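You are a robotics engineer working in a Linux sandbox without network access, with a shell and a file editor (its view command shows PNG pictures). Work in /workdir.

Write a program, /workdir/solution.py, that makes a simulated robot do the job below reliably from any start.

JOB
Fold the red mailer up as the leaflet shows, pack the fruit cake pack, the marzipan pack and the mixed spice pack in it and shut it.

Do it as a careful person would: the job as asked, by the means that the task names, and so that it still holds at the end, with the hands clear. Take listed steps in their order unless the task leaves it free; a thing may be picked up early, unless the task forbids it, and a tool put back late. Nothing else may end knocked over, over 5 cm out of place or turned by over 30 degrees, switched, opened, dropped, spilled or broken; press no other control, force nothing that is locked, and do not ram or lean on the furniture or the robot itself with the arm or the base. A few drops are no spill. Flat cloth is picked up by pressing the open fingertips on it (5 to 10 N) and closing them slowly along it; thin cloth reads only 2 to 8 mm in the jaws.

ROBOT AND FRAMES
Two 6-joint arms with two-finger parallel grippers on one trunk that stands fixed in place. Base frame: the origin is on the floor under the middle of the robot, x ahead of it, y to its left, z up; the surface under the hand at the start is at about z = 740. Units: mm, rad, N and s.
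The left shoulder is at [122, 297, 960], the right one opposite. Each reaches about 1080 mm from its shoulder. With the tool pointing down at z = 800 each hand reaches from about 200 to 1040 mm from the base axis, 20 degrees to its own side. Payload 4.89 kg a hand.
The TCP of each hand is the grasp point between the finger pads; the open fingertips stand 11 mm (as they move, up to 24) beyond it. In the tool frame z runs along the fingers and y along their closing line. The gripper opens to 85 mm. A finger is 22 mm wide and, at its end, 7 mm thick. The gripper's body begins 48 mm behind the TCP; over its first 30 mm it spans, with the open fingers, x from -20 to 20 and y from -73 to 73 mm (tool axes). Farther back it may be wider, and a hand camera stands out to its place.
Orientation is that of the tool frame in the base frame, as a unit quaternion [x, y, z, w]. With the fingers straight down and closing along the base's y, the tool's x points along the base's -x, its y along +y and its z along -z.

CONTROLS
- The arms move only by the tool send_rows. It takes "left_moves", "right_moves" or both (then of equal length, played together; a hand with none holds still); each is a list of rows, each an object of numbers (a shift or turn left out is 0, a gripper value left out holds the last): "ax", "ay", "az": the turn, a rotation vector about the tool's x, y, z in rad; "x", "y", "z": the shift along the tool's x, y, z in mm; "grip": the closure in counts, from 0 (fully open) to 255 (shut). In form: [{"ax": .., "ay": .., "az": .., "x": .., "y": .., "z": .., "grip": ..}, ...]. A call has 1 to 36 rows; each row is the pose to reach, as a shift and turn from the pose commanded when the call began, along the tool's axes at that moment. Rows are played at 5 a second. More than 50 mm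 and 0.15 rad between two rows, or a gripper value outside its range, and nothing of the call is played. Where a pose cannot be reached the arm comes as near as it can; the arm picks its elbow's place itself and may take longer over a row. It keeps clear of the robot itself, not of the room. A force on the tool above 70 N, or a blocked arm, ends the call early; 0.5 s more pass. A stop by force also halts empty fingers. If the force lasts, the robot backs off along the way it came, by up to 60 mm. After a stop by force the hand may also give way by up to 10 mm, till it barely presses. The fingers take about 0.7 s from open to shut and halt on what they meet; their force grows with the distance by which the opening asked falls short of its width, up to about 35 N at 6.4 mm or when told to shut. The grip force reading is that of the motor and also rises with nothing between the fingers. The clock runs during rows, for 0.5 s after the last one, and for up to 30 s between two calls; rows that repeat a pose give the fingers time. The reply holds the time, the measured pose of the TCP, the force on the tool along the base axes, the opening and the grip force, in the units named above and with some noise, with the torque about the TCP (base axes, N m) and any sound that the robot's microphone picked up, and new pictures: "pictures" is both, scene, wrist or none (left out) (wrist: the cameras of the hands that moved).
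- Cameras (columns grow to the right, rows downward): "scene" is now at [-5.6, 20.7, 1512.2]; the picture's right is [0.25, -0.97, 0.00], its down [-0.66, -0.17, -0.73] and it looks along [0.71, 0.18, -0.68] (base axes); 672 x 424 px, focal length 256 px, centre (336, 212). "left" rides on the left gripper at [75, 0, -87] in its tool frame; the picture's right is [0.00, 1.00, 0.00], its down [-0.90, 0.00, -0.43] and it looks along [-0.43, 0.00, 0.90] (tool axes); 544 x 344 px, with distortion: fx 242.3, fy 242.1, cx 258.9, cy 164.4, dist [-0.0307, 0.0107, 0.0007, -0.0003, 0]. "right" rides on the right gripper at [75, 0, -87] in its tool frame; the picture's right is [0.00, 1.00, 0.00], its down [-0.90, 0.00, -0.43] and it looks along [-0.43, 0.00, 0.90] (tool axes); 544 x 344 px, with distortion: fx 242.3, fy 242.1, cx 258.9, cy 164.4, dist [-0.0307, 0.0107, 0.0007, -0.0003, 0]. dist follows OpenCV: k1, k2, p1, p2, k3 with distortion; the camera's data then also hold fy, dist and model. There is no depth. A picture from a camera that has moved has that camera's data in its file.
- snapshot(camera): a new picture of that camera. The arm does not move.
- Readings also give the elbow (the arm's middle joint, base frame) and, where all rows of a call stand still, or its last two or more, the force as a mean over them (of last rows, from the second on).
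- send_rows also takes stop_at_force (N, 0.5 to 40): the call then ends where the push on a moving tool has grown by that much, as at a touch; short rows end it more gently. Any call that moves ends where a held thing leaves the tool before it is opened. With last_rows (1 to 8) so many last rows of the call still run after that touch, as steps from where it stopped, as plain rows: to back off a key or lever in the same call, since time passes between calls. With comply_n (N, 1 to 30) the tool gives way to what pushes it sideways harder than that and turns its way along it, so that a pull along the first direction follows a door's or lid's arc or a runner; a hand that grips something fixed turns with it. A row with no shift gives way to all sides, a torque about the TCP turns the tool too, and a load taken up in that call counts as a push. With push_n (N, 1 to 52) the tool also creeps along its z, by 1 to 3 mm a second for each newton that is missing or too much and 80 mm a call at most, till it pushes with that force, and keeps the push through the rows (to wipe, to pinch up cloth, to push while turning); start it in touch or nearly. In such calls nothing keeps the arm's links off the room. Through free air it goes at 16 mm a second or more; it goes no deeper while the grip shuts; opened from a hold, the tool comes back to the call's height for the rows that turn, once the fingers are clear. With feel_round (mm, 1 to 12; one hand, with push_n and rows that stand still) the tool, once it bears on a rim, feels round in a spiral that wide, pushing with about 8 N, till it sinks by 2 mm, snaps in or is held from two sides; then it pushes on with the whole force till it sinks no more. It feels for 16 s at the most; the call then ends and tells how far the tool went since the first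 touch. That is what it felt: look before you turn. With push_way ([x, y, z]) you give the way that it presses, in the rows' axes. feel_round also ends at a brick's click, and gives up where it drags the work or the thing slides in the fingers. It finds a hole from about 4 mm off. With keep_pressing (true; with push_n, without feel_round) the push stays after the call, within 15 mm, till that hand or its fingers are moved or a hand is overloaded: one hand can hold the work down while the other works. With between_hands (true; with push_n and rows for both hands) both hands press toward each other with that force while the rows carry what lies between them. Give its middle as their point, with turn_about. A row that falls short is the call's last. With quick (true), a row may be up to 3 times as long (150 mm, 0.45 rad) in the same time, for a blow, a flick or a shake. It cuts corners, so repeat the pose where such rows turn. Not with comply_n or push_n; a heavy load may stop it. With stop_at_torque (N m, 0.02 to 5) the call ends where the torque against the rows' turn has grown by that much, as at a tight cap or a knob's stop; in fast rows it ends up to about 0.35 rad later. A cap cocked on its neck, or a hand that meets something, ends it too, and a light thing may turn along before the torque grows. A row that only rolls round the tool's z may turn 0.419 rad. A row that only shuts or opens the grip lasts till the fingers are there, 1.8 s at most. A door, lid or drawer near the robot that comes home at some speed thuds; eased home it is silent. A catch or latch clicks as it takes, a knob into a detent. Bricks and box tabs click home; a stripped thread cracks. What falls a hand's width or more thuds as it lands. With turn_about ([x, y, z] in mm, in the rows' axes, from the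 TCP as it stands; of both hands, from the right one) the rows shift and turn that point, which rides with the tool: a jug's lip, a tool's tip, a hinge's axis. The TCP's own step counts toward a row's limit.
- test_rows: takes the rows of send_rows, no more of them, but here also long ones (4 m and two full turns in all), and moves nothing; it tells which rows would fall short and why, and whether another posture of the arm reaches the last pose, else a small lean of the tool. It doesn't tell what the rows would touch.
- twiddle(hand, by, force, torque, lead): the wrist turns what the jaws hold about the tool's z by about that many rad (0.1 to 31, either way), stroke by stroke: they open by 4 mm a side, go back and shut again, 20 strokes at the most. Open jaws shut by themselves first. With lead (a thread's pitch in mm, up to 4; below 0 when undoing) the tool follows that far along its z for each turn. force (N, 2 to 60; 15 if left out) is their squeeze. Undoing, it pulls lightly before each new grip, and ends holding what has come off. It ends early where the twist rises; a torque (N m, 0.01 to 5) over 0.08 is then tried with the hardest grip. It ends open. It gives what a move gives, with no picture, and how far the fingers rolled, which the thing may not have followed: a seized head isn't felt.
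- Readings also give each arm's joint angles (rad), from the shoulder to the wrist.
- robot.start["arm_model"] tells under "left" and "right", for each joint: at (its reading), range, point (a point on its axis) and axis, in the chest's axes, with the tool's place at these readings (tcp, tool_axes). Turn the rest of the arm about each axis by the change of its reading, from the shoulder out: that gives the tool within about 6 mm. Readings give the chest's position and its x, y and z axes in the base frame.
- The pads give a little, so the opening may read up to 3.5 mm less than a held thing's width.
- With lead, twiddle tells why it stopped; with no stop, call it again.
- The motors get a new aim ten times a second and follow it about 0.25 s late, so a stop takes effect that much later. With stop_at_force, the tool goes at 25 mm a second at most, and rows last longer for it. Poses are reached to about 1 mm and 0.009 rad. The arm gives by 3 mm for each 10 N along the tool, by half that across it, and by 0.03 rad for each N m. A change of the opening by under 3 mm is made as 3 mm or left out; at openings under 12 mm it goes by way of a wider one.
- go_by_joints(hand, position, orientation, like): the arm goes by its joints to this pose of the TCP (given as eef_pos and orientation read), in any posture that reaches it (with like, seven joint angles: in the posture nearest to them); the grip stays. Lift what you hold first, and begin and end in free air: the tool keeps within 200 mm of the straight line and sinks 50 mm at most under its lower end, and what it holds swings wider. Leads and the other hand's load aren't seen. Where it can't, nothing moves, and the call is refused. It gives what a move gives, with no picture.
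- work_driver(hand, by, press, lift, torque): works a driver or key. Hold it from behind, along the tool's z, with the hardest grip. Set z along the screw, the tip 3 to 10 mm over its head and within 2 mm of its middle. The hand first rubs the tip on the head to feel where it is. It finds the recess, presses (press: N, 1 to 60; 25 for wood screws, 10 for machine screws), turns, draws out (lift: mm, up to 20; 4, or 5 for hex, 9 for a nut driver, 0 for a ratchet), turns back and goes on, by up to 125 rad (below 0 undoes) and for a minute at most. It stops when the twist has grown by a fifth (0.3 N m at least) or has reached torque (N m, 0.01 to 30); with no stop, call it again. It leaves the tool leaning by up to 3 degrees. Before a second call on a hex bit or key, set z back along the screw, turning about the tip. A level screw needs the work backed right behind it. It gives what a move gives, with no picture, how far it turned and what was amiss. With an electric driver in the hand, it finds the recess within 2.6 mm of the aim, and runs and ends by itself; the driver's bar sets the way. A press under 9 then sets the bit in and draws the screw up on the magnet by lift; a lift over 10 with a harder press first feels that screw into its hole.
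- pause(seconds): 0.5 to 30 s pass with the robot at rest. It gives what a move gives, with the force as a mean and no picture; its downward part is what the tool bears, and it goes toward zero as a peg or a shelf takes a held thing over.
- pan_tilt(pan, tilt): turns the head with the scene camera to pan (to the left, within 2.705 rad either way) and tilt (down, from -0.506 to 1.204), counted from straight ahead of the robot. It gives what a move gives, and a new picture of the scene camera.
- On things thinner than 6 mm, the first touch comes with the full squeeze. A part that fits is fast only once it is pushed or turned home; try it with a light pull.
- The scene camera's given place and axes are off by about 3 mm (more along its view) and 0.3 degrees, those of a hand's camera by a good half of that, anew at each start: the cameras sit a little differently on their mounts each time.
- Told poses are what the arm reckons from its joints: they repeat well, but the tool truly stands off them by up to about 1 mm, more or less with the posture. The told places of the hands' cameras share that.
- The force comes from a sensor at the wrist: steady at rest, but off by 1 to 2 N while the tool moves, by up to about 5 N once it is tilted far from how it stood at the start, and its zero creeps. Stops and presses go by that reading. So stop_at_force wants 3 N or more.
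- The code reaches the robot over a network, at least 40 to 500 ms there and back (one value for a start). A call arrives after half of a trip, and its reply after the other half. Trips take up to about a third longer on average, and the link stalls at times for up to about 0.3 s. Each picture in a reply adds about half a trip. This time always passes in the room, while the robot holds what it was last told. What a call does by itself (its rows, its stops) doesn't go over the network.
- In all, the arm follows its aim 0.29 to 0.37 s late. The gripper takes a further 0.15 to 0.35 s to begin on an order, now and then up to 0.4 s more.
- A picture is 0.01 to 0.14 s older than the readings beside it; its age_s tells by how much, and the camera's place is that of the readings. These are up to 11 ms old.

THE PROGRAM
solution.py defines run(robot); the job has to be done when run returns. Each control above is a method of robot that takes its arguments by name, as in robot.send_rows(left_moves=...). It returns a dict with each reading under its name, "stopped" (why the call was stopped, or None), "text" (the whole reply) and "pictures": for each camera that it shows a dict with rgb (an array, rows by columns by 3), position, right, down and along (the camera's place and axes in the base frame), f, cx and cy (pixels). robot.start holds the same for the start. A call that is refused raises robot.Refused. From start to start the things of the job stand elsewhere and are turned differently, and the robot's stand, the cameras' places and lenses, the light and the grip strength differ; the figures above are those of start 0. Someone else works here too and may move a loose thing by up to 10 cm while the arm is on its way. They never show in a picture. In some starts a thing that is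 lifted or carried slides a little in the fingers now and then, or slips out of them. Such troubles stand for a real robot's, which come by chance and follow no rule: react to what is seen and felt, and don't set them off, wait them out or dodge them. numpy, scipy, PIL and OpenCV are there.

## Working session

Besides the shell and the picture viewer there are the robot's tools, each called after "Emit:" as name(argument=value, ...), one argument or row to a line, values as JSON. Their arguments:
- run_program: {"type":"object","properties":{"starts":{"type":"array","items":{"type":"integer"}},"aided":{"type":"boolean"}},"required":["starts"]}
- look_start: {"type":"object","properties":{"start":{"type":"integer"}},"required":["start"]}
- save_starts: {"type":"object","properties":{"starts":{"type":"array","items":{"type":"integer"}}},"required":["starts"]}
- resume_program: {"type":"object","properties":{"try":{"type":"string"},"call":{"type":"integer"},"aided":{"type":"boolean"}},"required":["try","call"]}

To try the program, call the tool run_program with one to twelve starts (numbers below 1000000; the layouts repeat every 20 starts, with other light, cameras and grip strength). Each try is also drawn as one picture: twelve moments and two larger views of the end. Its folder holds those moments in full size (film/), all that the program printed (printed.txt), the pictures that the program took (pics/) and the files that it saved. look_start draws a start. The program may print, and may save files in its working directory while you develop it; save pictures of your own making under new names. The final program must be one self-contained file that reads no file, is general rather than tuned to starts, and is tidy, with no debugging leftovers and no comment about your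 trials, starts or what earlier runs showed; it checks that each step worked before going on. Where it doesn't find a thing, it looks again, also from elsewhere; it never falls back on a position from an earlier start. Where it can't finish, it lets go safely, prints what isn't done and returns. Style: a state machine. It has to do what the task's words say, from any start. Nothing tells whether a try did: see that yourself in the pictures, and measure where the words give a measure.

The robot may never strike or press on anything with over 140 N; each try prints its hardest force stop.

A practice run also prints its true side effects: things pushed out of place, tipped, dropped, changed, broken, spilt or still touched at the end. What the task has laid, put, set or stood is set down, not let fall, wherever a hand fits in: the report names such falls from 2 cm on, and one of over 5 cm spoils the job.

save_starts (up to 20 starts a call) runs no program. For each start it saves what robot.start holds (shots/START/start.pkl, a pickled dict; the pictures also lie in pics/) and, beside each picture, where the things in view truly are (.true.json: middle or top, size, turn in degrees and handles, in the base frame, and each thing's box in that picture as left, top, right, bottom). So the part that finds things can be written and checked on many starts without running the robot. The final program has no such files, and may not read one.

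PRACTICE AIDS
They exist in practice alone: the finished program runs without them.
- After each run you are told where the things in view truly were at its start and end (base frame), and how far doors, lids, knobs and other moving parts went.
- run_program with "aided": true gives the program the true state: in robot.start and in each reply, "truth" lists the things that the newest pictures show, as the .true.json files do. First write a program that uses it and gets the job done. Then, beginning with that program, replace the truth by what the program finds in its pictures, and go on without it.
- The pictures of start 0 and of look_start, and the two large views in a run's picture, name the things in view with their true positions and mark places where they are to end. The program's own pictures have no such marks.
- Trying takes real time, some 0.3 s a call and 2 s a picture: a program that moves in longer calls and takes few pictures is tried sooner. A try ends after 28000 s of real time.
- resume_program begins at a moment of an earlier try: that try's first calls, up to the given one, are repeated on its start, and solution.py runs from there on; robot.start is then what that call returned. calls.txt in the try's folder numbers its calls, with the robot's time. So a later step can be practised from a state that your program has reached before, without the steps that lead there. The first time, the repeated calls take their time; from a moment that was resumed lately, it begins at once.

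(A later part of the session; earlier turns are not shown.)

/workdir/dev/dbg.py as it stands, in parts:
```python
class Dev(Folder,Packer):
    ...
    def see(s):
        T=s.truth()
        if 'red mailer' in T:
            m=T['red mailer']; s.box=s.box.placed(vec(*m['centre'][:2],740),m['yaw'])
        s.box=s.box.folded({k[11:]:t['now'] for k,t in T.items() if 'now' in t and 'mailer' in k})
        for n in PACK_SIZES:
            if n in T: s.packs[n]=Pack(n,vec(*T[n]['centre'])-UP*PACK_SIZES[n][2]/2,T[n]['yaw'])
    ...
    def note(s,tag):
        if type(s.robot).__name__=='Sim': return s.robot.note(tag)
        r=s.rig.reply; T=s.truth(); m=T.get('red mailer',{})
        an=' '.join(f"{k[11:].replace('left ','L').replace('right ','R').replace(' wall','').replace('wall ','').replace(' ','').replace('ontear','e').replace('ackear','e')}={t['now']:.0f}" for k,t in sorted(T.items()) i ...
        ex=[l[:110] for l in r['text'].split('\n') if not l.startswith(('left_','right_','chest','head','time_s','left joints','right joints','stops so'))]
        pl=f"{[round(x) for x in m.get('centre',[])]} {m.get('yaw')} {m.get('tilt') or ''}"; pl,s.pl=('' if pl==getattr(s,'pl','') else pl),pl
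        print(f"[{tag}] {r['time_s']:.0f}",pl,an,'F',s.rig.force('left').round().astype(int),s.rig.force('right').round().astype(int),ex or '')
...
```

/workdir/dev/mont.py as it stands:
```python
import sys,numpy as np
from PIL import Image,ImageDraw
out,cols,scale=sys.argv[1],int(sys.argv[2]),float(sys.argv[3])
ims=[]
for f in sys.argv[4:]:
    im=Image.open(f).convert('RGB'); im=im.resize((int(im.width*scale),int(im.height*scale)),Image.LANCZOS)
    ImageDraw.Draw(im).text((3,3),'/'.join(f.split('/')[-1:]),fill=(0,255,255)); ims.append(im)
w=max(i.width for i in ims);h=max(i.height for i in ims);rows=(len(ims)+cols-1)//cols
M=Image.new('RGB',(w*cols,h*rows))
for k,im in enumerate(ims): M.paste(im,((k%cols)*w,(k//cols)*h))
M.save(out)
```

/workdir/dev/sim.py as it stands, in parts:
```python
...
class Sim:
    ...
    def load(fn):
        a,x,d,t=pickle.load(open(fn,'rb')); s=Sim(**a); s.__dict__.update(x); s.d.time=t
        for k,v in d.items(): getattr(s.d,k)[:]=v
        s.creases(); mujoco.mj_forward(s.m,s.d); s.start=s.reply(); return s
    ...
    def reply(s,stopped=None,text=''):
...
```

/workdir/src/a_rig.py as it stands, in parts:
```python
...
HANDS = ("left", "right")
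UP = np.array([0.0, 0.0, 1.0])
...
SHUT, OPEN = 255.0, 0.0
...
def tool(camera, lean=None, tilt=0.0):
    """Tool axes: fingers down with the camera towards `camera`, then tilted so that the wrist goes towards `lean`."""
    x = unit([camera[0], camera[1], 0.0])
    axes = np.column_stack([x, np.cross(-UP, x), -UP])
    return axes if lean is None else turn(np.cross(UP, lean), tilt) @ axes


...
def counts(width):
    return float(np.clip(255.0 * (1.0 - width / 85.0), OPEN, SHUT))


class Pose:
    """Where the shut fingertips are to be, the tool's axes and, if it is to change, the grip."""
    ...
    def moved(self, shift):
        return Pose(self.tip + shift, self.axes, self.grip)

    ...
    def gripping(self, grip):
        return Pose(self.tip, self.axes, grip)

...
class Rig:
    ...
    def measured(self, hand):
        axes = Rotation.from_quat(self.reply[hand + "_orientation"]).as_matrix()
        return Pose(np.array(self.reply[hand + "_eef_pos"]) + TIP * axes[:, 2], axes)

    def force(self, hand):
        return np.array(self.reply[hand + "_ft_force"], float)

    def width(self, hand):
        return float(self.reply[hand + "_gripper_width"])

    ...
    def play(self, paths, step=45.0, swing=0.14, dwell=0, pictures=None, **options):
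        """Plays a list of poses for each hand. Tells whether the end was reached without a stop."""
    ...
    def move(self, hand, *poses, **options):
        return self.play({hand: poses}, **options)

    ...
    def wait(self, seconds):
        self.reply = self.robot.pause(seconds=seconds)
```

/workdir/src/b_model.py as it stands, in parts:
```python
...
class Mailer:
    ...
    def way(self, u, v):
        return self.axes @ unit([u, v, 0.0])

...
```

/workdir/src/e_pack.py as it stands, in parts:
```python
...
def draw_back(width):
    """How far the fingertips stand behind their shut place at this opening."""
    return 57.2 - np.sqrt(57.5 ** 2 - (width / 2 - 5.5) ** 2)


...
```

View /workdir/v1.png

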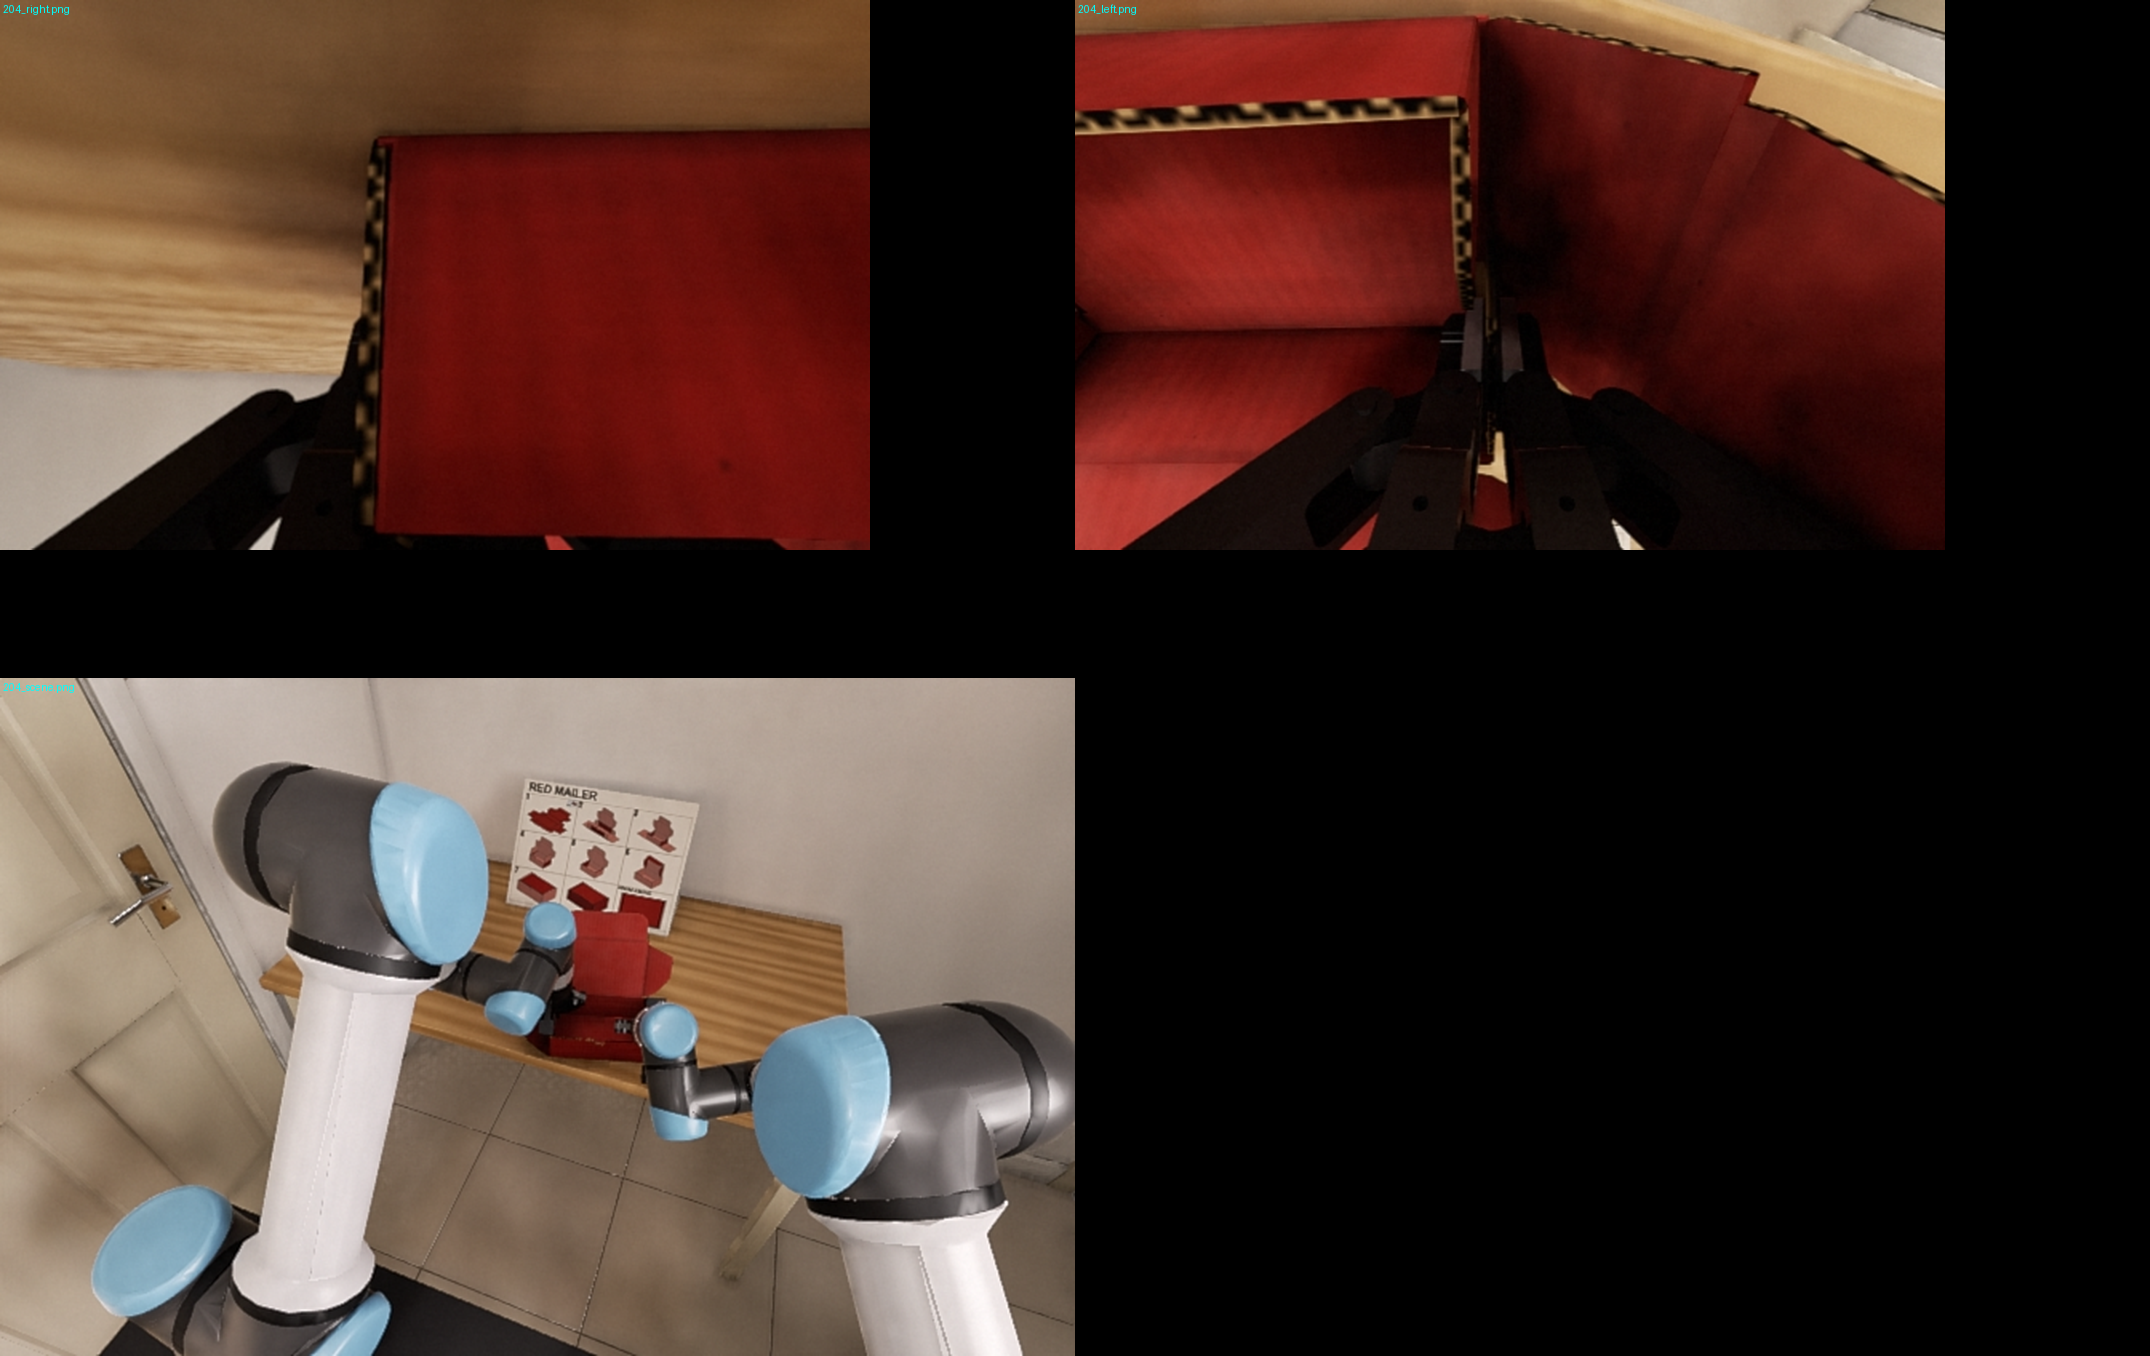

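```bash
cd /workdir; for r in 033 034 035; do echo == $r; cut -c1-170 runs/${r}_start9/printed.txt | tail -32; done
```

```text
== 033
[free] 325 [695, 162, 741] -77.0  back=74 front=86 Lbe=94 Lfre=94 Linner=20 Louter=49 lid=-17 Rfre=92 Rinner=21 Router=51 F [ 0  2 -1] [0 0 0] 
[ear held] 333 [694, 160, 741] -77.0  Lbe=90 Rbe=92 F [0 0 0] [0 0 0] 
[ear pulled] 343 [690, 162, 741] -80.0  back=91 Lbe=93 lid=-24 Rinner=51 Router=90 Rtop=40 F [-6  2 18] [ 0 -1  2] 
[.0] 344  Rinner=61 Rtop=43 F [-5  3 14] [ 0 -1  3] 
[.1] 346  Rinner=70 Rtop=48 F [-4  3 14] [0 0 3] 
[.2] 347  lid=-22 Rinner=82 Rtop=51 F [-4  2 13] [-1  1  2] 
[.3] 348  Rinner=96 F [-4  3 13] [-1  2  2] 
[.4] 349  Rinner=108 F [-4  2 14] [0 2 2] 
[.5] 351  Rbe=90 Rfre=90 Rinner=118 F [-3  2 13] [-1  2  1] 
[pinched 9.6] 353 [691, 160, 741] -79.0  Rinner=122 Rtop=58 F [-3  1 14] [3 5 1] 
[x] 357 [692, 160, 741] -79.0  Rinner=78 Router=66 Rtop=32 F [-3  1 14] [0 0 0] 
[x] 364 [691, 163, 741] -79.0  Louter=39 Rinner=68 Router=52 Rtop=31 F [ 0  1 -1] [-1  3  2] 
== 034
[free] 325 [695, 162, 741] -77.0  back=74 front=86 Lbe=94 Lfre=94 Linner=20 Louter=49 lid=-17 Rfre=92 Rinner=21 Router=51 F [ 0  2 -1] [0 0 0] 
[ear held] 333 [694, 160, 741] -77.0  Lbe=90 Rbe=92 F [-1  0  0] [0 0 0] 
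[ear pulled] 342 [693, 160, 742] -78.0  back=92 lid=-25 Rinner=23 Router=90 Rtop=4 F [-4  2 12] [ 0 -1  1] 
[.0] 343 [693, 161, 741] -78.0  Rinner=37 Rtop=11 F [-3  2 14] [ 0 -6  4] 
[.1] 344  Rinner=45 Rtop=21 F [-3  2 14] [-2 -6  7] 
[.2] 345  Rinner=48 Rtop=35 F [-3  2 13] [-1 -2 11] 
[.3] 346  lid=-23 Rinner=32 Rtop=65 F [-3  2 13] [-2  1 13] 
[pressed] 350  Rinner=28 Rtop=68 F [-3  2 14] [-2  0 13] 
[.0] 351  Rinner=35 Router=77 F [-4  2 14] [1 0 2] 
[.1] 352  Router=82 Rtop=64 F [-3  2 14] [-1  0  2] 
[.2] 354  Rinner=36 Router=87 F [-3  2 14] [0 0 4] 
[.3] 356  Rinner=45 Rtop=60 F [-1  2 13] [-4 -4 20] 
[.4] 357 [693, 161, 742] -78.0  Rinner=54 Router=89 Rtop=72 F [-1  3 14] [ 1 -3  1] ['stopped in row 2 (right hand): the held thing left the tool; the commanded pose is n
[.5] 359 [693, 161, 741] -78.0  Rinner=70 F [ 0  3 14] [2 0 1] ['stopped in row 4 (right hand): the held thing left the tool; the commanded pose is now the measured one']
[.6] 360 [693, 160, 741] -78.0  Rinner=86 F [-1  3 14] [0 2 2] ['stopped in row 3 (right hand): the held thing left the tool; the commanded pose is now the measured one']
[.7] 362  Rinner=97 F [-1  2 14] [0 2 1] 
[pinched 9.6] 363 [694, 160, 742] -78.0  Rbe=90 Rfre=90 Rinner=111 Rtop=69 F [-1  3 14] [ 1 -1  1] 
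[x] 367 [694, 160, 741] -78.0  Rinner=71 Router=78 Rtop=47 F [ 0  1 14] [0 0 1] 
[x] 374 [693, 164, 741] -78.0  Louter=39 Rinner=58 Router=52 Rtop=41 F [-1  1  0] [-1  2  1] 
== 035
[0] 363 [694, 160, 742] -78.0  back=92 front=86 Lbe=91 Lfre=94 Linner=20 Louter=49 lid=-22 Rbe=90 Rfre=90 Rinner=111 Router=90 Rtop=69 F [-1  3 14] [ 1 -1  1] 
[d3 9.6 761.1] 365 [694, 160, 741] -78.0   F [ 0  3 14] [ 0 -3  5] 
[d6 9.6 761.0] 366   F [ 0  3 13] [-1 -4 10] 
[d9 9.6 761.0] 367   F [ 0  1 15] [-4 -5 18] 
[d12 9.6 761.0] 368   F [ 0  1 15] [-5 -6 23] 
[d15 9.6 760.9] 369   F [ 1  2 14] [-7 -4 28] 
[d18 9.6 758.4] 370   F [ 1  1 14] [-6 -5 29] 
[open] 372 [694, 160, 742] -78.0  Ltop=3 Rinner=108 Rtop=65 F [-1  1 15] [ 0  2 -1] 
[low] 373 [694, 160, 741] -78.0   F [-1  1 16] [0 2 2] 
[shut] 375 [694, 160, 742] -78.0  Rinner=116 F [ 0  2 15] [ 0 -2  0] 
[open] 378 [694, 160, 741] -78.0  Rinner=99 Rtop=60 F [-1  1 16] [-1  1  1] 
```

```bash
cd /workdir; sed -n 120,150p runs/034_start9/calls.txt | cut -c1-150; cat dev/mk.sh dev/p.sh dev/loc.py dev/t5.py
```

```text
120 318.4 s send_rows
121 319.9 s send_rows
122 321.9 s send_rows
123 323.9 s send_rows
124 325.2 s send_rows
125 329.3 s send_rows
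126 330.8 s send_rows
127 332.6 s send_rows
128 336.4 s send_rows
129 339.1 s send_rows
130 340.8 s send_rows
131 341.8 s send_rows
132 342.9 s send_rows
133 344.0 s send_rows
134 345.1 s send_rows
135 346.2 s send_rows
136 349.7 s pause
137 350.8 s send_rows
138 352.5 s send_rows
139 354.2 s send_rows
140 355.7 s send_rows
141 356.8 s send_rows
142 358.7 s send_rows
143 359.9 s send_rows
144 361.6 s send_rows
145 363.3 s send_rows
146 365.0 s send_rows
147 367.2 s send_rows
148 369.1 s send_rows
149 370.3 s send_rows
150 374.2 s send_rows
#!/bin/bash
# mk.sh file... : solution.py = sources + dev hooks + the given dev files
cd /workdir; cat src/*.py dev/dbg.py "$@" > solution.py
#!/bin/bash
d=$(ls -d /workdir/runs/* | tail -1); echo $d; grep -v '^STOP stopped in' $d/printed.txt | cut -c1-${1:-260}
import sys,time,glob; sys.path.insert(0,'/workdir/dev')
from sim import Sim
for _f in sorted(glob.glob('/workdir/src/*.py'))+['/workdir/dev/dbg.py']: exec(compile(open(_f).read(),_f,'exec'))
exec(open('dev/loc.py').read())
rest={'front wall':86,'back wall':76,'lid':-17,'right lid wing':27}
for h in HANDS: rest|={h+' front ear':93,h+' back ear':93,h+' outer wall':50,h+' inner wall':21}
s=Sim(9,(692,160),-79,rest=rest); j=Dev(s); j.stand_back('left','right'); j.see(); j.note('a'); s.frames=[]
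j.hold_by_ear('left'); j.see(); j.FINE=True
j.roll_side('right'); j.note('x')
s.sheet('v1.png',[(0,1,-.3),(1,0,-.2)],cols=6,last=12,scale=.55,W=260,H=220,centre=(0,0,110))
```

```bash
cd /workdir; cat > dev/e21.py <<'E'
def run(robot):
    j=Dev(robot); rig=j.rig; j.see(); j.note('0'); box=j.box
    def at(inner,outer,height):
        o=outer-inner
        return Pose(box.at(inner+o/2,-8,height-draw_back(o)),tool(box.way(0,-1)),counts(o))
    def go(p,**k):
        for _ in range(4):
            if rig.move('right',p,**k): break
    for h in (54,51,48,45,42):
        go(at(83,83,h),dwell=2); j.note(f'h{h} {rig.measured("right").tip[2]-740:.1f}')
        if rig.force('right')[2]>40: break
    rig.wait(3.0); j.note('held')
    for a in ((78,78,57),(70,90,61),(60,112,62),(52,114,58),(52,108,48),(57,99,38),(64,97,30),(71,97,25),(78,97,21)):
        go(at(*a),step=5); j.note(str(a))
    go(at(85,95,21).gripping(SHUT),dwell=5); j.note(f'pinched {rig.width("right")}')
    print(rig.reply['text'][-400:])
    go(rig.aim['right'].gripping(counts(34)),dwell=3); j.note('open')
    rig.move('right',rig.aim['right'].moved(UP*70)); j.note('up')
E
dev/mk.sh dev/e21.py
```

```text
(no output)
```

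Emit:
resume_program(
  try="runs/034_start9",
  call=136,
  aided=true,
)

```text
start 9: the program ran to its end; ended at 379 s after 18 calls; force stops 0; side effects: gift box left back ear is still touched; picture: runs/037_start9/film.png
truly, at the start (base frame, mm): red mailer middle [774.0, 333.0, 741.0], turned 180.0 degrees; fruit cake pack middle [796.0, 608.0, 755.0], turned 11.0 degrees; red mailer inside top [774.0, 329.0, 743.0], turned 180.0 degrees; marzipan pack middle [631.0, 66.0, 749.0], turned 81.0 degrees; mixed spice pack middle [733.0, 4.0, 750.0], turned 159.0 degrees; red mailer right front ear middle [658.0, 420.0, 741.0], turned to -0.0 degrees (shut 90.0, open 0.0); red mailer right inner wall middle [587.0, 333.0, 741.0], turned to -0.0 degrees (shut 90.0, open 0.0); red mailer right wall top middle [619.0, 333.0, 741.0], turned to -0.0 degrees (shut 90.0, open 0.0); red mailer right lid wing middle [669.0, 157.0, 741.0], turned to 0.0 degrees (shut 90.0, open 0.0); red mailer right outer wall middle [651.0, 333.0, 741.0], turned to -0.0 degrees (shut 90.0, open 0.0); red mailer tuck flap middle [772.0, 75.0, 741.0], turned to -0.0 degrees (shut 90.0, open 0.0); red mailer lid middle [773.0, 158.0, 741.0], turned to -0.0 degrees (shut 90.0, open 0.0); red mailer right back ear middle [657.0, 246.0, 741.0], turned to 0.0 degrees (shut 90.0, open 0.0); red mailer front wall middle [774.0, 420.0, 741.0], turned to 0.0 degrees (shut 90.0, open 0.0)
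truly, at the end (base frame, mm): red mailer middle [694.0, 158.0, 742.0], turned -78.0 degrees; red mailer inside top [698.0, 159.0, 743.0], turned -78.0 degrees; marzipan pack middle [650.0, -189.0, 749.0], turned 0.0 degrees; red mailer left back ear middle [706.0, 253.0, 769.0], turned to 90.1 degrees (shut 90.0, open 0.0); red mailer left outer wall middle [670.0, 268.0, 763.0], turned to 48.6 degrees (shut 90.0, open 0.0); red mailer right wall top middle [714.0, 69.0, 801.0], turned to 82.5 degrees (shut 90.0, open 0.0); red mailer left front ear middle [641.0, 237.0, 771.0], turned to 93.8 degrees (shut 90.0, open 0.0); red mailer right inner wall middle [708.0, 97.0, 788.0], turned to 37.7 degrees (shut 90.0, open 0.0); red mailer right outer wall middle [714.0, 66.0, 772.0], turned to 88.4 degrees (shut 90.0, open 0.0); red mailer right front ear middle [680.0, 63.0, 772.0], turned to 89.4 degrees (shut 90.0, open 0.0); red mailer right lid wing middle [785.0, 74.0, 858.0], turned to 19.6 degrees (shut 90.0, open 0.0); red mailer right back ear middle [745.0, 77.0, 770.0], turned to 89.5 degrees (shut 90.0, open 0.0); red mailer left lid wing middle [748.0, 276.0, 854.0], turned to 0.0 degrees (shut 90.0, open 0.0); red mailer back wall middle [751.0, 171.0, 771.0], turned to 91.4 degrees (shut 90.0, open 0.0); red mailer front wall middle [635.0, 145.0, 771.0], turned to 86.3 degrees (shut 90.0, open 0.0); red mailer lid middle [770.0, 175.0, 854.0], turned to -21.6 degrees (shut 90.0, open 0.0)
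truly, parts that move: red mailer right front ear turns from 90 (shut) to 0 (open) degrees: -0 at the start, -0 to 92.4 on the way, 89.4 at the end; red mailer right inner wall turns from 90 (shut) to 0 (open) degrees: -0 at the start, -0 to 71.5 on the way, 37.7 at the end; red mailer right wall top turns from 90 (shut) to 0 (open) degrees: -0 at the start, -0 to 98.4 on the way, 82.5 at the end; red mailer right lid wing turns from 90 (shut) to 0 (open) degrees: 0 at the start, 0 to 19.6 on the way, 19.6 at the end; red mailer right outer wall turns from 90 (shut) to 0 (open) degrees: -0 at the start, -0 to 90.6 on the way, 88.4 at the end; red mailer tuck flap turns from 90 (shut) to 0 (open) degrees: -0 at the start, -1.1 to -0 on the way, -1.1 at the end; red mailer lid turns from 90 (shut) to 0 (open) degrees: -0 at the start, -25.1 to -0 on the way, -21.6 at the end; red mailer right back ear turns from 90 (shut) to 0 (open) degrees: 0 at the start, 0 to 92.9 on the way, 89.5 at the end
[0] 350 [693, 161, 741] -78.0  back=92 front=86 Lbe=91 Lfre=94 Linner=20 Louter=49 lid=-22 Rbe=92 Rfre=92 Rinner=28 Router=89 Rtop=68 F [-3  2 14] [-2  0 13] 
[h54 62.0] 351  Rinner=31 Rtop=74 F [ 1  3 13] [ 0 -2 25] 
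[h51 61.6] 352  Rinner=39 F [ 1  3 13] [-1 -4 30] 
[h48 56.8] 354  Rtop=98 F [ 1  3 15] [ 0  7 24] 
[h45 54.8] 355  Rinner=43 F [ 1  3 13] [-2  3 30] 
[h42 54.8] 356 [693, 160, 741] -78.0   F [ 1  3 15] [-4  3 35] 
[held] 360  Rbe=90 Rfre=89 F [ 0  3 14] [-4  3 36] 
[(78, 78, 57)] 361  Rinner=38 F [-1  3 14] [2 2 7] 
[(70, 90, 61)] 363 [694, 159, 741] -78.0  Rinner=29 Rtop=96 F [-1  2 14] [-1  2  2] 
[(60, 112, 62)] 364  Rinner=26 Router=88 Rtop=90 F [-1  1 14] [-1  0  0] 
[(52, 114, 58)] 366  Rtop=88 F [-1  2 14] [0 0 1] 
[(52, 108, 48)] 368  Rinner=33 F [-1  2 14] [-1  0  2] 
[(57, 99, 38)] 370  Rinner=45 F [-2  1 15] [-2  1  2] 
[(64, 97, 30)] 371  Rinner=49 Router=89 Rtop=98 F [-1  1 14] [0 1 3] 
[(71, 97, 25)] 372  Rinner=59 F [-2  2 14] [0 2 2] 
[(78, 97, 21)] 374  Rinner=64 F [-1  1 14] [-1  6  4] 
[pinched 22.7] 376 [694, 158, 741] -78.0  Rinner=72 Rtop=91 F [-2 -2 14] [-1  8  6] 
 4.87]
right_ft_torque: [0.22, 0.3, 0.03]
right_gripper_width: 22.7
right_finger_force: 19.2
right_joint angles: [0.483, 0.967, 0.0, 1.079, 2.049, 1.559, 0.269]
right_elbow: [366.9, -250.9, 1201.2]
right joints allow a turn about the tool's z of: [2.793, -3.316]
chest position: [-0.2, -0.0, 959.8]
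chest axes: [[1.0, 0.0, 0.0005], [0.0, 1.0, 0.0], [-0.0005, 0.0, 1.0]]
head pan, tilt: [0.351, 0.784]
[open] 378  Rinner=69 Rtop=88 F [-2 -2 14] [-1  2  1] 
[up] 379 [694, 158, 742] -78.0  Rinner=38 Rtop=83 F [-1 -2 13] [0 0 0]
```

View /workdir/runs/037_start9/film.png

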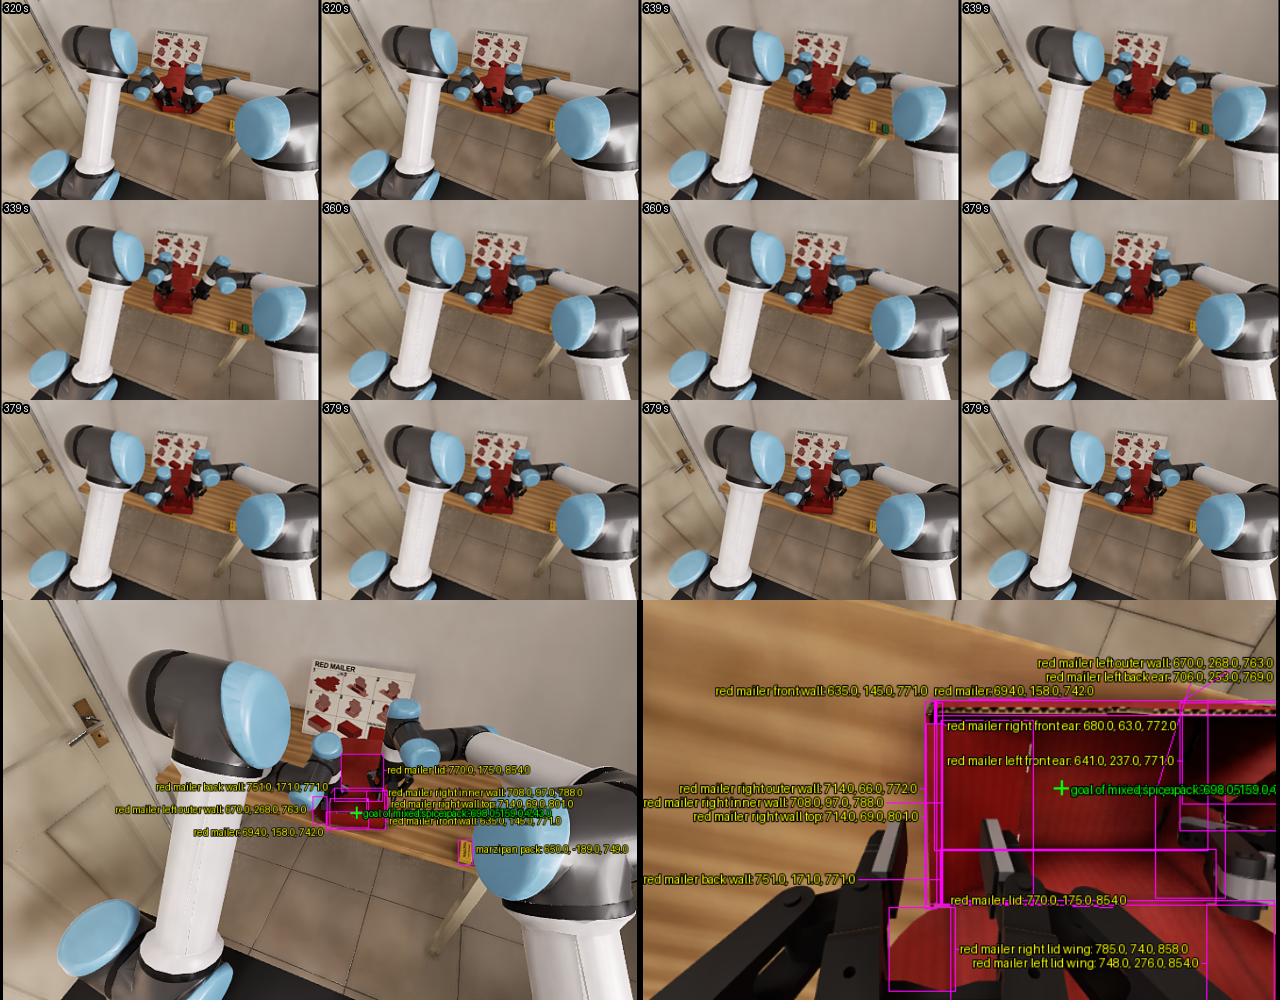

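```bash
cd /workdir; tail -12 runs/037_start9/calls.txt
cat > dev/e22.py <<'E'
def run(robot):
    j=Dev(robot); rig=j.rig; j.see(); j.note('0'); box=j.box
    def at(inner,outer,height):
        o=outer-inner
        return Pose(box.at(inner+o/2,-8,height-draw_back(o)),tool(box.way(0,-1)),counts(o))
    def go(p,**k):
        for _ in range(4):
            if rig.move('right',p,**k): break
    def tell(tag):
        m=box.axes.T@(rig.measured('right').tip-box.centre)
        j.note(f'{tag} w{rig.width("right")} ff{rig.reply["right_finger_force"]} u{m[0]:.1f} h{m[2]:.1f}')
    for a in ((50,110,60),(52,106,45),(58,99,32),(62,97,22),(64,97,14),(68,97,8),(72,96,8)):
        go(at(*a),step=6); tell(str(a))
    go(at(80,95,8).gripping(SHUT),dwell=5); tell('shut')
    for h in (10,12,14,17):
        go(at(83,95,h).gripping(SHUT),dwell=2); tell(f'h{h}')
    rig.play({h:[rig.aim[h]] for h in HANDS},pictures='wrist')
    go(rig.aim['right'].gripping(counts(40)),dwell=3); tell('open')
    rig.move('right',rig.aim['right'].moved(UP*70)); j.note('up')
E
dev/mk.sh dev/e22.py
```

```text
143 361.2 s send_rows
144 362.7 s send_rows
145 364.4 s send_rows
146 366.1 s send_rows
147 368.1 s send_rows
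148 369.8 s send_rows
149 370.9 s send_rows
150 372.0 s send_rows
151 373.7 s send_rows
152 375.6 s send_rows
153 377.9 s send_rows
154 379.0 s send_rows
```

Emit:
resume_program(
  try="runs/037_start9",
  call=154,
  aided=true,
)

```text
start 9: the program ran to its end; ended at 403 s after 15 calls; force stops 0; side effects: gift box left back ear is still touched; picture: runs/038_start9/film.png
truly, at the start (base frame, mm): red mailer middle [774.0, 333.0, 741.0], turned 180.0 degrees; fruit cake pack middle [796.0, 608.0, 755.0], turned 11.0 degrees; red mailer inside top [774.0, 329.0, 743.0], turned 180.0 degrees; marzipan pack middle [631.0, 66.0, 749.0], turned 81.0 degrees; mixed spice pack middle [733.0, 4.0, 750.0], turned 159.0 degrees; red mailer right front ear middle [658.0, 420.0, 741.0], turned to -0.0 degrees (shut 90.0, open 0.0); red mailer right inner wall middle [587.0, 333.0, 741.0], turned to -0.0 degrees (shut 90.0, open 0.0); red mailer right wall top middle [619.0, 333.0, 741.0], turned to -0.0 degrees (shut 90.0, open 0.0); red mailer right lid wing middle [669.0, 157.0, 741.0], turned to 0.0 degrees (shut 90.0, open 0.0); red mailer right outer wall middle [651.0, 333.0, 741.0], turned to -0.0 degrees (shut 90.0, open 0.0); red mailer tuck flap middle [772.0, 75.0, 741.0], turned to -0.0 degrees (shut 90.0, open 0.0); red mailer lid middle [773.0, 158.0, 741.0], turned to -0.0 degrees (shut 90.0, open 0.0); red mailer right back ear middle [657.0, 246.0, 741.0], turned to 0.0 degrees (shut 90.0, open 0.0); red mailer front wall middle [774.0, 420.0, 741.0], turned to 0.0 degrees (shut 90.0, open 0.0)
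truly, at the end (base frame, mm): red mailer middle [695.0, 159.0, 741.0], turned -78.0 degrees; red mailer inside top [699.0, 160.0, 743.0], turned -78.0 degrees; marzipan pack middle [650.0, -189.0, 749.0], turned 0.0 degrees; red mailer left back ear middle [707.0, 253.0, 768.0], turned to 90.5 degrees (shut 90.0, open 0.0); red mailer left outer wall middle [671.0, 269.0, 763.0], turned to 48.5 degrees (shut 90.0, open 0.0); red mailer left wall top middle [667.0, 290.0, 788.0], turned to 2.5 degrees (shut 90.0, open 0.0); red mailer right wall top middle [714.0, 70.0, 801.0], turned to 70.0 degrees (shut 90.0, open 0.0); red mailer left front ear middle [642.0, 238.0, 771.0], turned to 93.7 degrees (shut 90.0, open 0.0); red mailer left inner wall middle [664.0, 301.0, 817.0], turned to 19.7 degrees (shut 90.0, open 0.0); red mailer right inner wall middle [711.0, 84.0, 776.0], turned to 86.7 degrees (shut 90.0, open 0.0); red mailer right lid wing middle [785.0, 74.0, 857.0], turned to 19.7 degrees (shut 90.0, open 0.0); red mailer right outer wall middle [715.0, 67.0, 771.0], turned to 88.6 degrees (shut 90.0, open 0.0); red mailer right front ear middle [680.0, 64.0, 771.0], turned to 89.6 degrees (shut 90.0, open 0.0); red mailer left lid wing middle [749.0, 276.0, 855.0], turned to 0.0 degrees (shut 90.0, open 0.0); red mailer right back ear middle [745.0, 78.0, 768.0], turned to 89.6 degrees (shut 90.0, open 0.0); red mailer back wall middle [752.0, 171.0, 771.0], turned to 91.5 degrees (shut 90.0, open 0.0)
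truly, parts that move: red mailer right front ear turns from 90 (shut) to 0 (open) degrees: -0 at the start, -0 to 91.5 on the way, 89.6 at the end; red mailer right inner wall turns from 90 (shut) to 0 (open) degrees: -0 at the start, -0 to 111.6 on the way, 86.7 at the end; red mailer right wall top turns from 90 (shut) to 0 (open) degrees: -0 at the start, -0 to 98.4 on the way, 70 at the end; red mailer right lid wing turns from 90 (shut) to 0 (open) degrees: 0 at the start, 0 to 19.7 on the way, 19.7 at the end; red mailer right outer wall turns from 90 (shut) to 0 (open) degrees: -0 at the start, -0 to 90 on the way, 88.6 at the end; red mailer tuck flap turns from 90 (shut) to 0 (open) degrees: -0 at the start, -0 to -0 on the way, -0 at the end; red mailer lid turns from 90 (shut) to 0 (open) degrees: -0 at the start, -0 to -0 on the way, -0 at the end; red mailer right back ear turns from 90 (shut) to 0 (open) degrees: 0 at the start, 0 to 92.3 on the way, 89.6 at the end
[0] 379 [694, 158, 742] -78.0  back=91 Lbe=90 Lfre=94 Linner=20 Louter=49 Ltop=2 Rbe=90 Rfre=89 Rinner=38 Rlidwing=20 Router=88 Rtop=83 F [-1 -2 13] [0 0 0] 
[(50, 110, 60) w60.2 ff0.1 u80.0 h53.9] 381   F [-2 -1 14] [0 1 1] 
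[(52, 106, 45) w54.1 ff0.0 u78.9 h41.0] 382  front=86 Rtop=80 F [-2 -2 14] [0 0 1] 
[(58, 99, 32) w40.6 ff0.3 u78.7 h29.6] 384 [694, 158, 741] -78.0  Rinner=56 F [-1 -1 14] [0 1 1] 
[(62, 97, 22) w35.2 ff0.0 u79.3 h20.7] 386  Rinner=66 Rtop=82 F [-1 -1 14] [0 1 2] 
[(64, 97, 14) w32.3 ff0.4 u80.6 h13.4] 387 [695, 158, 741] -77.0  Rinner=70 Rtop=85 F [-3 -1 15] [0 0 2] 
[(68, 97, 8) w28.8 ff0.7 u82.2 h7.4] 389  Rinner=74 Rtop=87 F [-1 -1 13] [0 1 2] 
[(72, 96, 8) w24.0 ff0.9 u84.0 h7.7] 390 [695, 158, 742] -77.0  Rinner=77 F [-1 -1 14] [0 2 0] 
[shut w9.3 ff24.0 u89.3 h8.5] 392 [695, 160, 741] -78.0  Rinner=110 Router=90 Rtop=70 F [ 0  2 12] [ 0 -3  2] 
[h10 w9.3 ff24.1 u89.3 h9.9] 394 [695, 160, 742] -78.0   F [-2  3 14] [-1  0 -2] 
[h12 w9.3 ff24.7 u89.6 h11.8] 396 [695, 160, 743] -78.0 1  F [-2  4 14] [-1  0 -3] 
[h14 w9.6 ff23.6 u89.7 h13.1] 397 [695, 160, 744] -78.0 1  F [-2  4 14] [ 0  1 -4] 
[h17 w9.6 ff23.6 u90.1 h15.2] 398 [695, 159, 745] -78.0 2 Rtop=68 F [-2  4 14] [ 0  0 -6] 
[open w40.3 ff0.0 u90.0 h15.0] 402 [695, 159, 742] -78.0  Rinner=90 F [ 0  0 14] [0 1 0] 
[up] 403 [695, 159, 741] -78.0  Rinner=87 Rtop=70 F [ 0  1 13] [0 0 0]
```

```bash
cd /workdir; ls runs/038_start9/pics; python dev/mont.py v1.png 2 1.8 runs/038_start9/pics/*right.png runs/038_start9/pics/*left.png; python - <<'E'
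import json,glob
d=json.load(open(glob.glob('/workdir/shots/9/pics/*scene.true.json')[0] if glob.glob('/workdir/shots/9/pics/*scene.true.json') else glob.glob('/workdir/shots/9/**/*.true.json',recursive=True)[0]))
d=d if isinstance(d,list) else d.get('things',d)
for t in d:
    if 'mailer' in t['name'] and ('inner' in t['name'] or t['name'] in('red mailer','red mailer inside') or 'top' in t['name']): print(t)
E
```

```text
214_left.json
214_left.png
214_right.json
214_right.png
{'name': 'red mailer', 'centre': [774.0, 333.0, 741.0], 'size': [186.0, 118.0, 3.0], 'yaw': 180.0, 'tilt': 0, 'foot_top_z': [740.0, 743.0], 'box': [304, 177, 355, 219]}
{'name': 'red mailer inside', 'top': [774.0, 329.0, 743.0], 'size': [142.0, 91.0], 'yaw': 180.0}
{'name': 'red mailer right inner wall', 'centre': [587.0, 333.0, 741.0], 'handles': [[566.0, 333.0, 741.0]], 'moves': 'turns', 'axis': [0.0, 1.0, 0.0], 'pivot': [615.0, 333.0, 741.0], 'now': -0.0, 'shut_open': [90.0, 0.0], 'box': [289, 224, 329, 247]}
{'name': 'red mailer right wall top', 'centre': [619.0, 333.0, 741.0], 'moves': 'turns', 'axis': [0.0, 1.0, 0.0], 'pivot': [622.0, 333.0, 741.0], 'now': -0.0, 'shut_open': [90.0, 0.0], 'box': [296, 223, 329, 233]}
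```

View /workdir/v1.png

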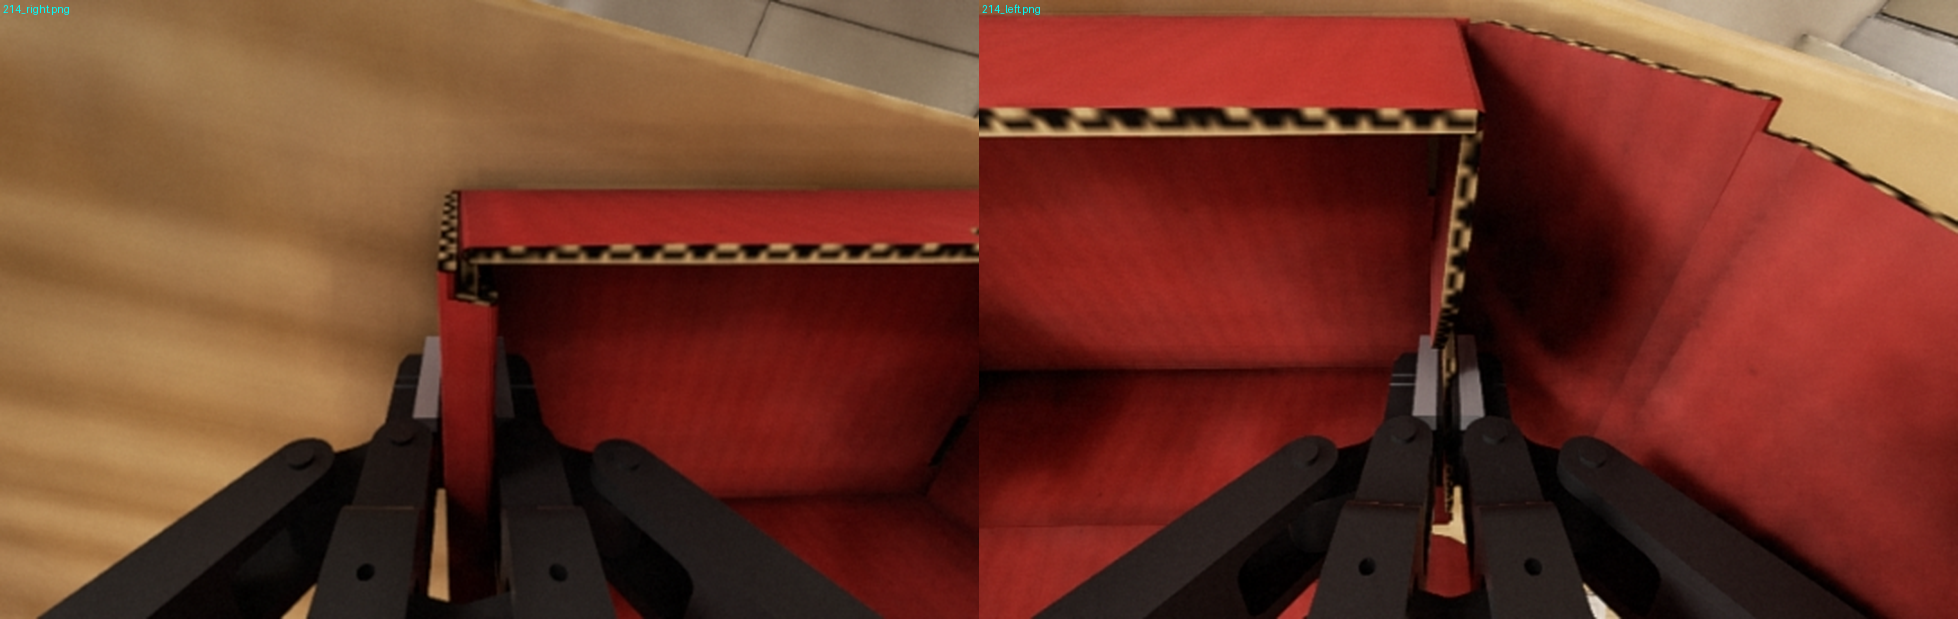

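```bash
cd /workdir; cat dev/vis.py; ls runs/*/pics/*left.png | wc -l; ls runs/*/pics/*.png | awk -F/ '{print $2}' | uniq -c | tr '\n' ' '
```

```text
import numpy as np, cv2, json, pickle
from PIL import Image
def load(path):
    d=json.load(open(path.replace('.png','.json'))); d['rgb']=np.array(Image.open(path).convert('RGB'))
    for k in('position','right','down','along'): d[k]=np.array(d[k],float)
    return d
def project(c,P):
    d=np.asarray(P,float)-c['position']; z=d@c['along']; x=d@c['right']/z; y=d@c['down']/z
    if 'dist' in c:
        k1,k2,p1,p2,k3=c['dist']; r=x*x+y*y; f=1+k1*r+k2*r*r+k3*r**3
        x,y=x*f+2*p1*x*y+p2*(r+2*x*x),y*f+p1*(r+2*y*y)+2*p2*x*y
    return np.stack([c['cx']+c['f']*x,c['cy']+c.get('fy',c['f'])*y],-1),z
def ortho(c,o,u,v,ur,vr,s):
    U,V=np.meshgrid(np.arange(ur[0],ur[1],1/s),np.arange(vr[1],vr[0],-1/s))
    P=o+U[...,None]*u+V[...,None]*v
    px,z=project(c,P); px[z<1]=-99
    return cv2.remap(c['rgb'],px[...,0].astype('f4'),px[...,1].astype('f4'),cv2.INTER_CUBIC)
def grid(im,ur,vr,s,step=20,col=(0,255,255)):
    im=im.copy(); o=im.copy()
    for a in range(int(np.ceil(ur[0]/step))*step,ur[1],step):
        x=int((a-ur[0])*s); cv2.line(o,(x,0),(x,im.shape[0]),col,1); cv2.putText(im,str(a),(x+1,10),0,.33,col)
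    for a in range(int(np.ceil(vr[0]/step))*step,vr[1],step):
        y=int((vr[1]-a)*s); cv2.line(o,(0,y),(im.shape[1],y),col,1); cv2.putText(im,str(a),(1,y-1),0,.33,col)
    return cv2.addWeighted(im,.8,o,.2,0)
41
      3 002_start1      16 003_start3       4 004_start12       5 005_start12       5 006_start12       6 008_start12       4 009_start12       2 010_start12       2 011_start12      14 012_start3       3 013_start9       3 014_start9       3 015_start9       3 016_start9       3 017_start9       2 023_start9       1 024_start9       3 028_start9       3 029_start9       3 030_start9       3 033_start9       3 034_start9       3 035_start9       3 036_start9       2 038_start9 
```

```bash
cd /workdir; cat > /tmp/a.py <<'E'
import sys,glob,json; sys.path.insert(0,'/workdir/dev')
from vis import *
for f in sorted(glob.glob('runs/00[2-3]*/pics/*.png')+glob.glob('runs/012*/pics/*.png')):
    if 'scene' in f: continue
    c=load(f); print(f,c['position'].round(),c['along'].round(2))
E
python /tmp/a.py; python - <<'E'
import json,glob
d=json.load(open(glob.glob('/workdir/shots/3/**/*scene.true.json',recursive=True)[0]))
d=d if isinstance(d,list) else d.get('things',d)
print([t for t in d if t['name']=='red mailer'])
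E
```

```text
runs/002_start1/pics/000_left.png [ 526.  453. 1164.] [ 0.43 -0.   -0.9 ]
runs/002_start1/pics/000_right.png [ 484.  -22. 1153.] [ 0.43  0.   -0.9 ]
runs/003_start3/pics/000_left.png [ 358.  479. 1135.] [ 0.43 -0.   -0.9 ]
runs/003_start3/pics/000_right.png [ 567.  -81. 1091.] [ 0.43 -0.   -0.9 ]
runs/003_start3/pics/002_left.png [ 720.  304. 1140.] [ 0.23  0.08 -0.97]
runs/003_start3/pics/004_left.png [648. 278. 971.] [ 0.23  0.08 -0.97]
runs/003_start3/pics/005_left.png [648. 417. 940.] [ 0.23  0.08 -0.97]
runs/003_start3/pics/006_left.png [737. 172. 940.] [ 0.23  0.08 -0.97]
runs/003_start3/pics/008_left.png [845. 350. 970.] [ 0.23  0.08 -0.97]
runs/003_start3/pics/009_left.png [821. 438. 940.] [ 0.23  0.08 -0.97]
runs/003_start3/pics/010_left.png [871. 298. 940.] [ 0.23  0.08 -0.97]
runs/003_start3/pics/012_left.png [587. 407. 898.] [ 0.23  0.08 -0.97]
runs/003_start3/pics/013_left.png [718. 455. 899.] [ 0.23  0.08 -0.97]
runs/003_start3/pics/014_left.png [ 792.  365. 1089.] [ 0.78  0.29 -0.55]
runs/003_start3/pics/015_left.png [ 886.  400. 1069.] [ 0.71  0.26 -0.65]
runs/012_start3/pics/000_left.png [ 358.  479. 1135.] [ 0.43 -0.   -0.9 ]
runs/012_start3/pics/000_right.png [ 567.  -81. 1091.] [ 0.43 -0.   -0.9 ]
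runs/012_start3/pics/001_left.png [ 559.  230. 1040.] [-0. -1. -0.]
runs/012_start3/pics/001_right.png [4.850e+02 1.000e+00 1.087e+03] [ 0.43 -0.   -0.9 ]
runs/012_start3/pics/003_left.png [ 559.  230. 1040.] [-0. -1. -0.]
runs/012_start3/pics/003_right.png [ 560.   75. 1087.] [-0.   -0.43 -0.9 ]
runs/012_start3/pics/004_left.png [ 559.  230. 1040.] [-0. -1. -0.]
runs/012_start3/pics/004_right.png [ 560.   75. 1087.] [-0.   -0.43 -0.9 ]
runs/012_start3/pics/006_left.png [ 559.  230. 1040.] [-0. -1. -0.]
runs/012_start3/pics/006_right.png [ 560.   75. 1087.] [-0.   -0.43 -0.9 ]
runs/012_start3/pics/007_left.png [ 559.  230. 1040.] [-0. -1. -0.]
runs/012_start3/pics/007_right.png [4.850e+02 1.000e+00 1.087e+03] [ 0.43 -0.   -0.9 ]
runs/012_start3/pics/021_left.png [ 871.  330. 1062.] [ 0.79 -0.   -0.62]
[{'name': 'red mailer', 'centre': [741.0, 312.0, 741.0], 'size': [186.0, 118.0, 3.0], 'yaw': -70.0, 'tilt': 0, 'foot_top_z': [740.0, 743.0], 'box': [297, 207, 356, 233]}]
```

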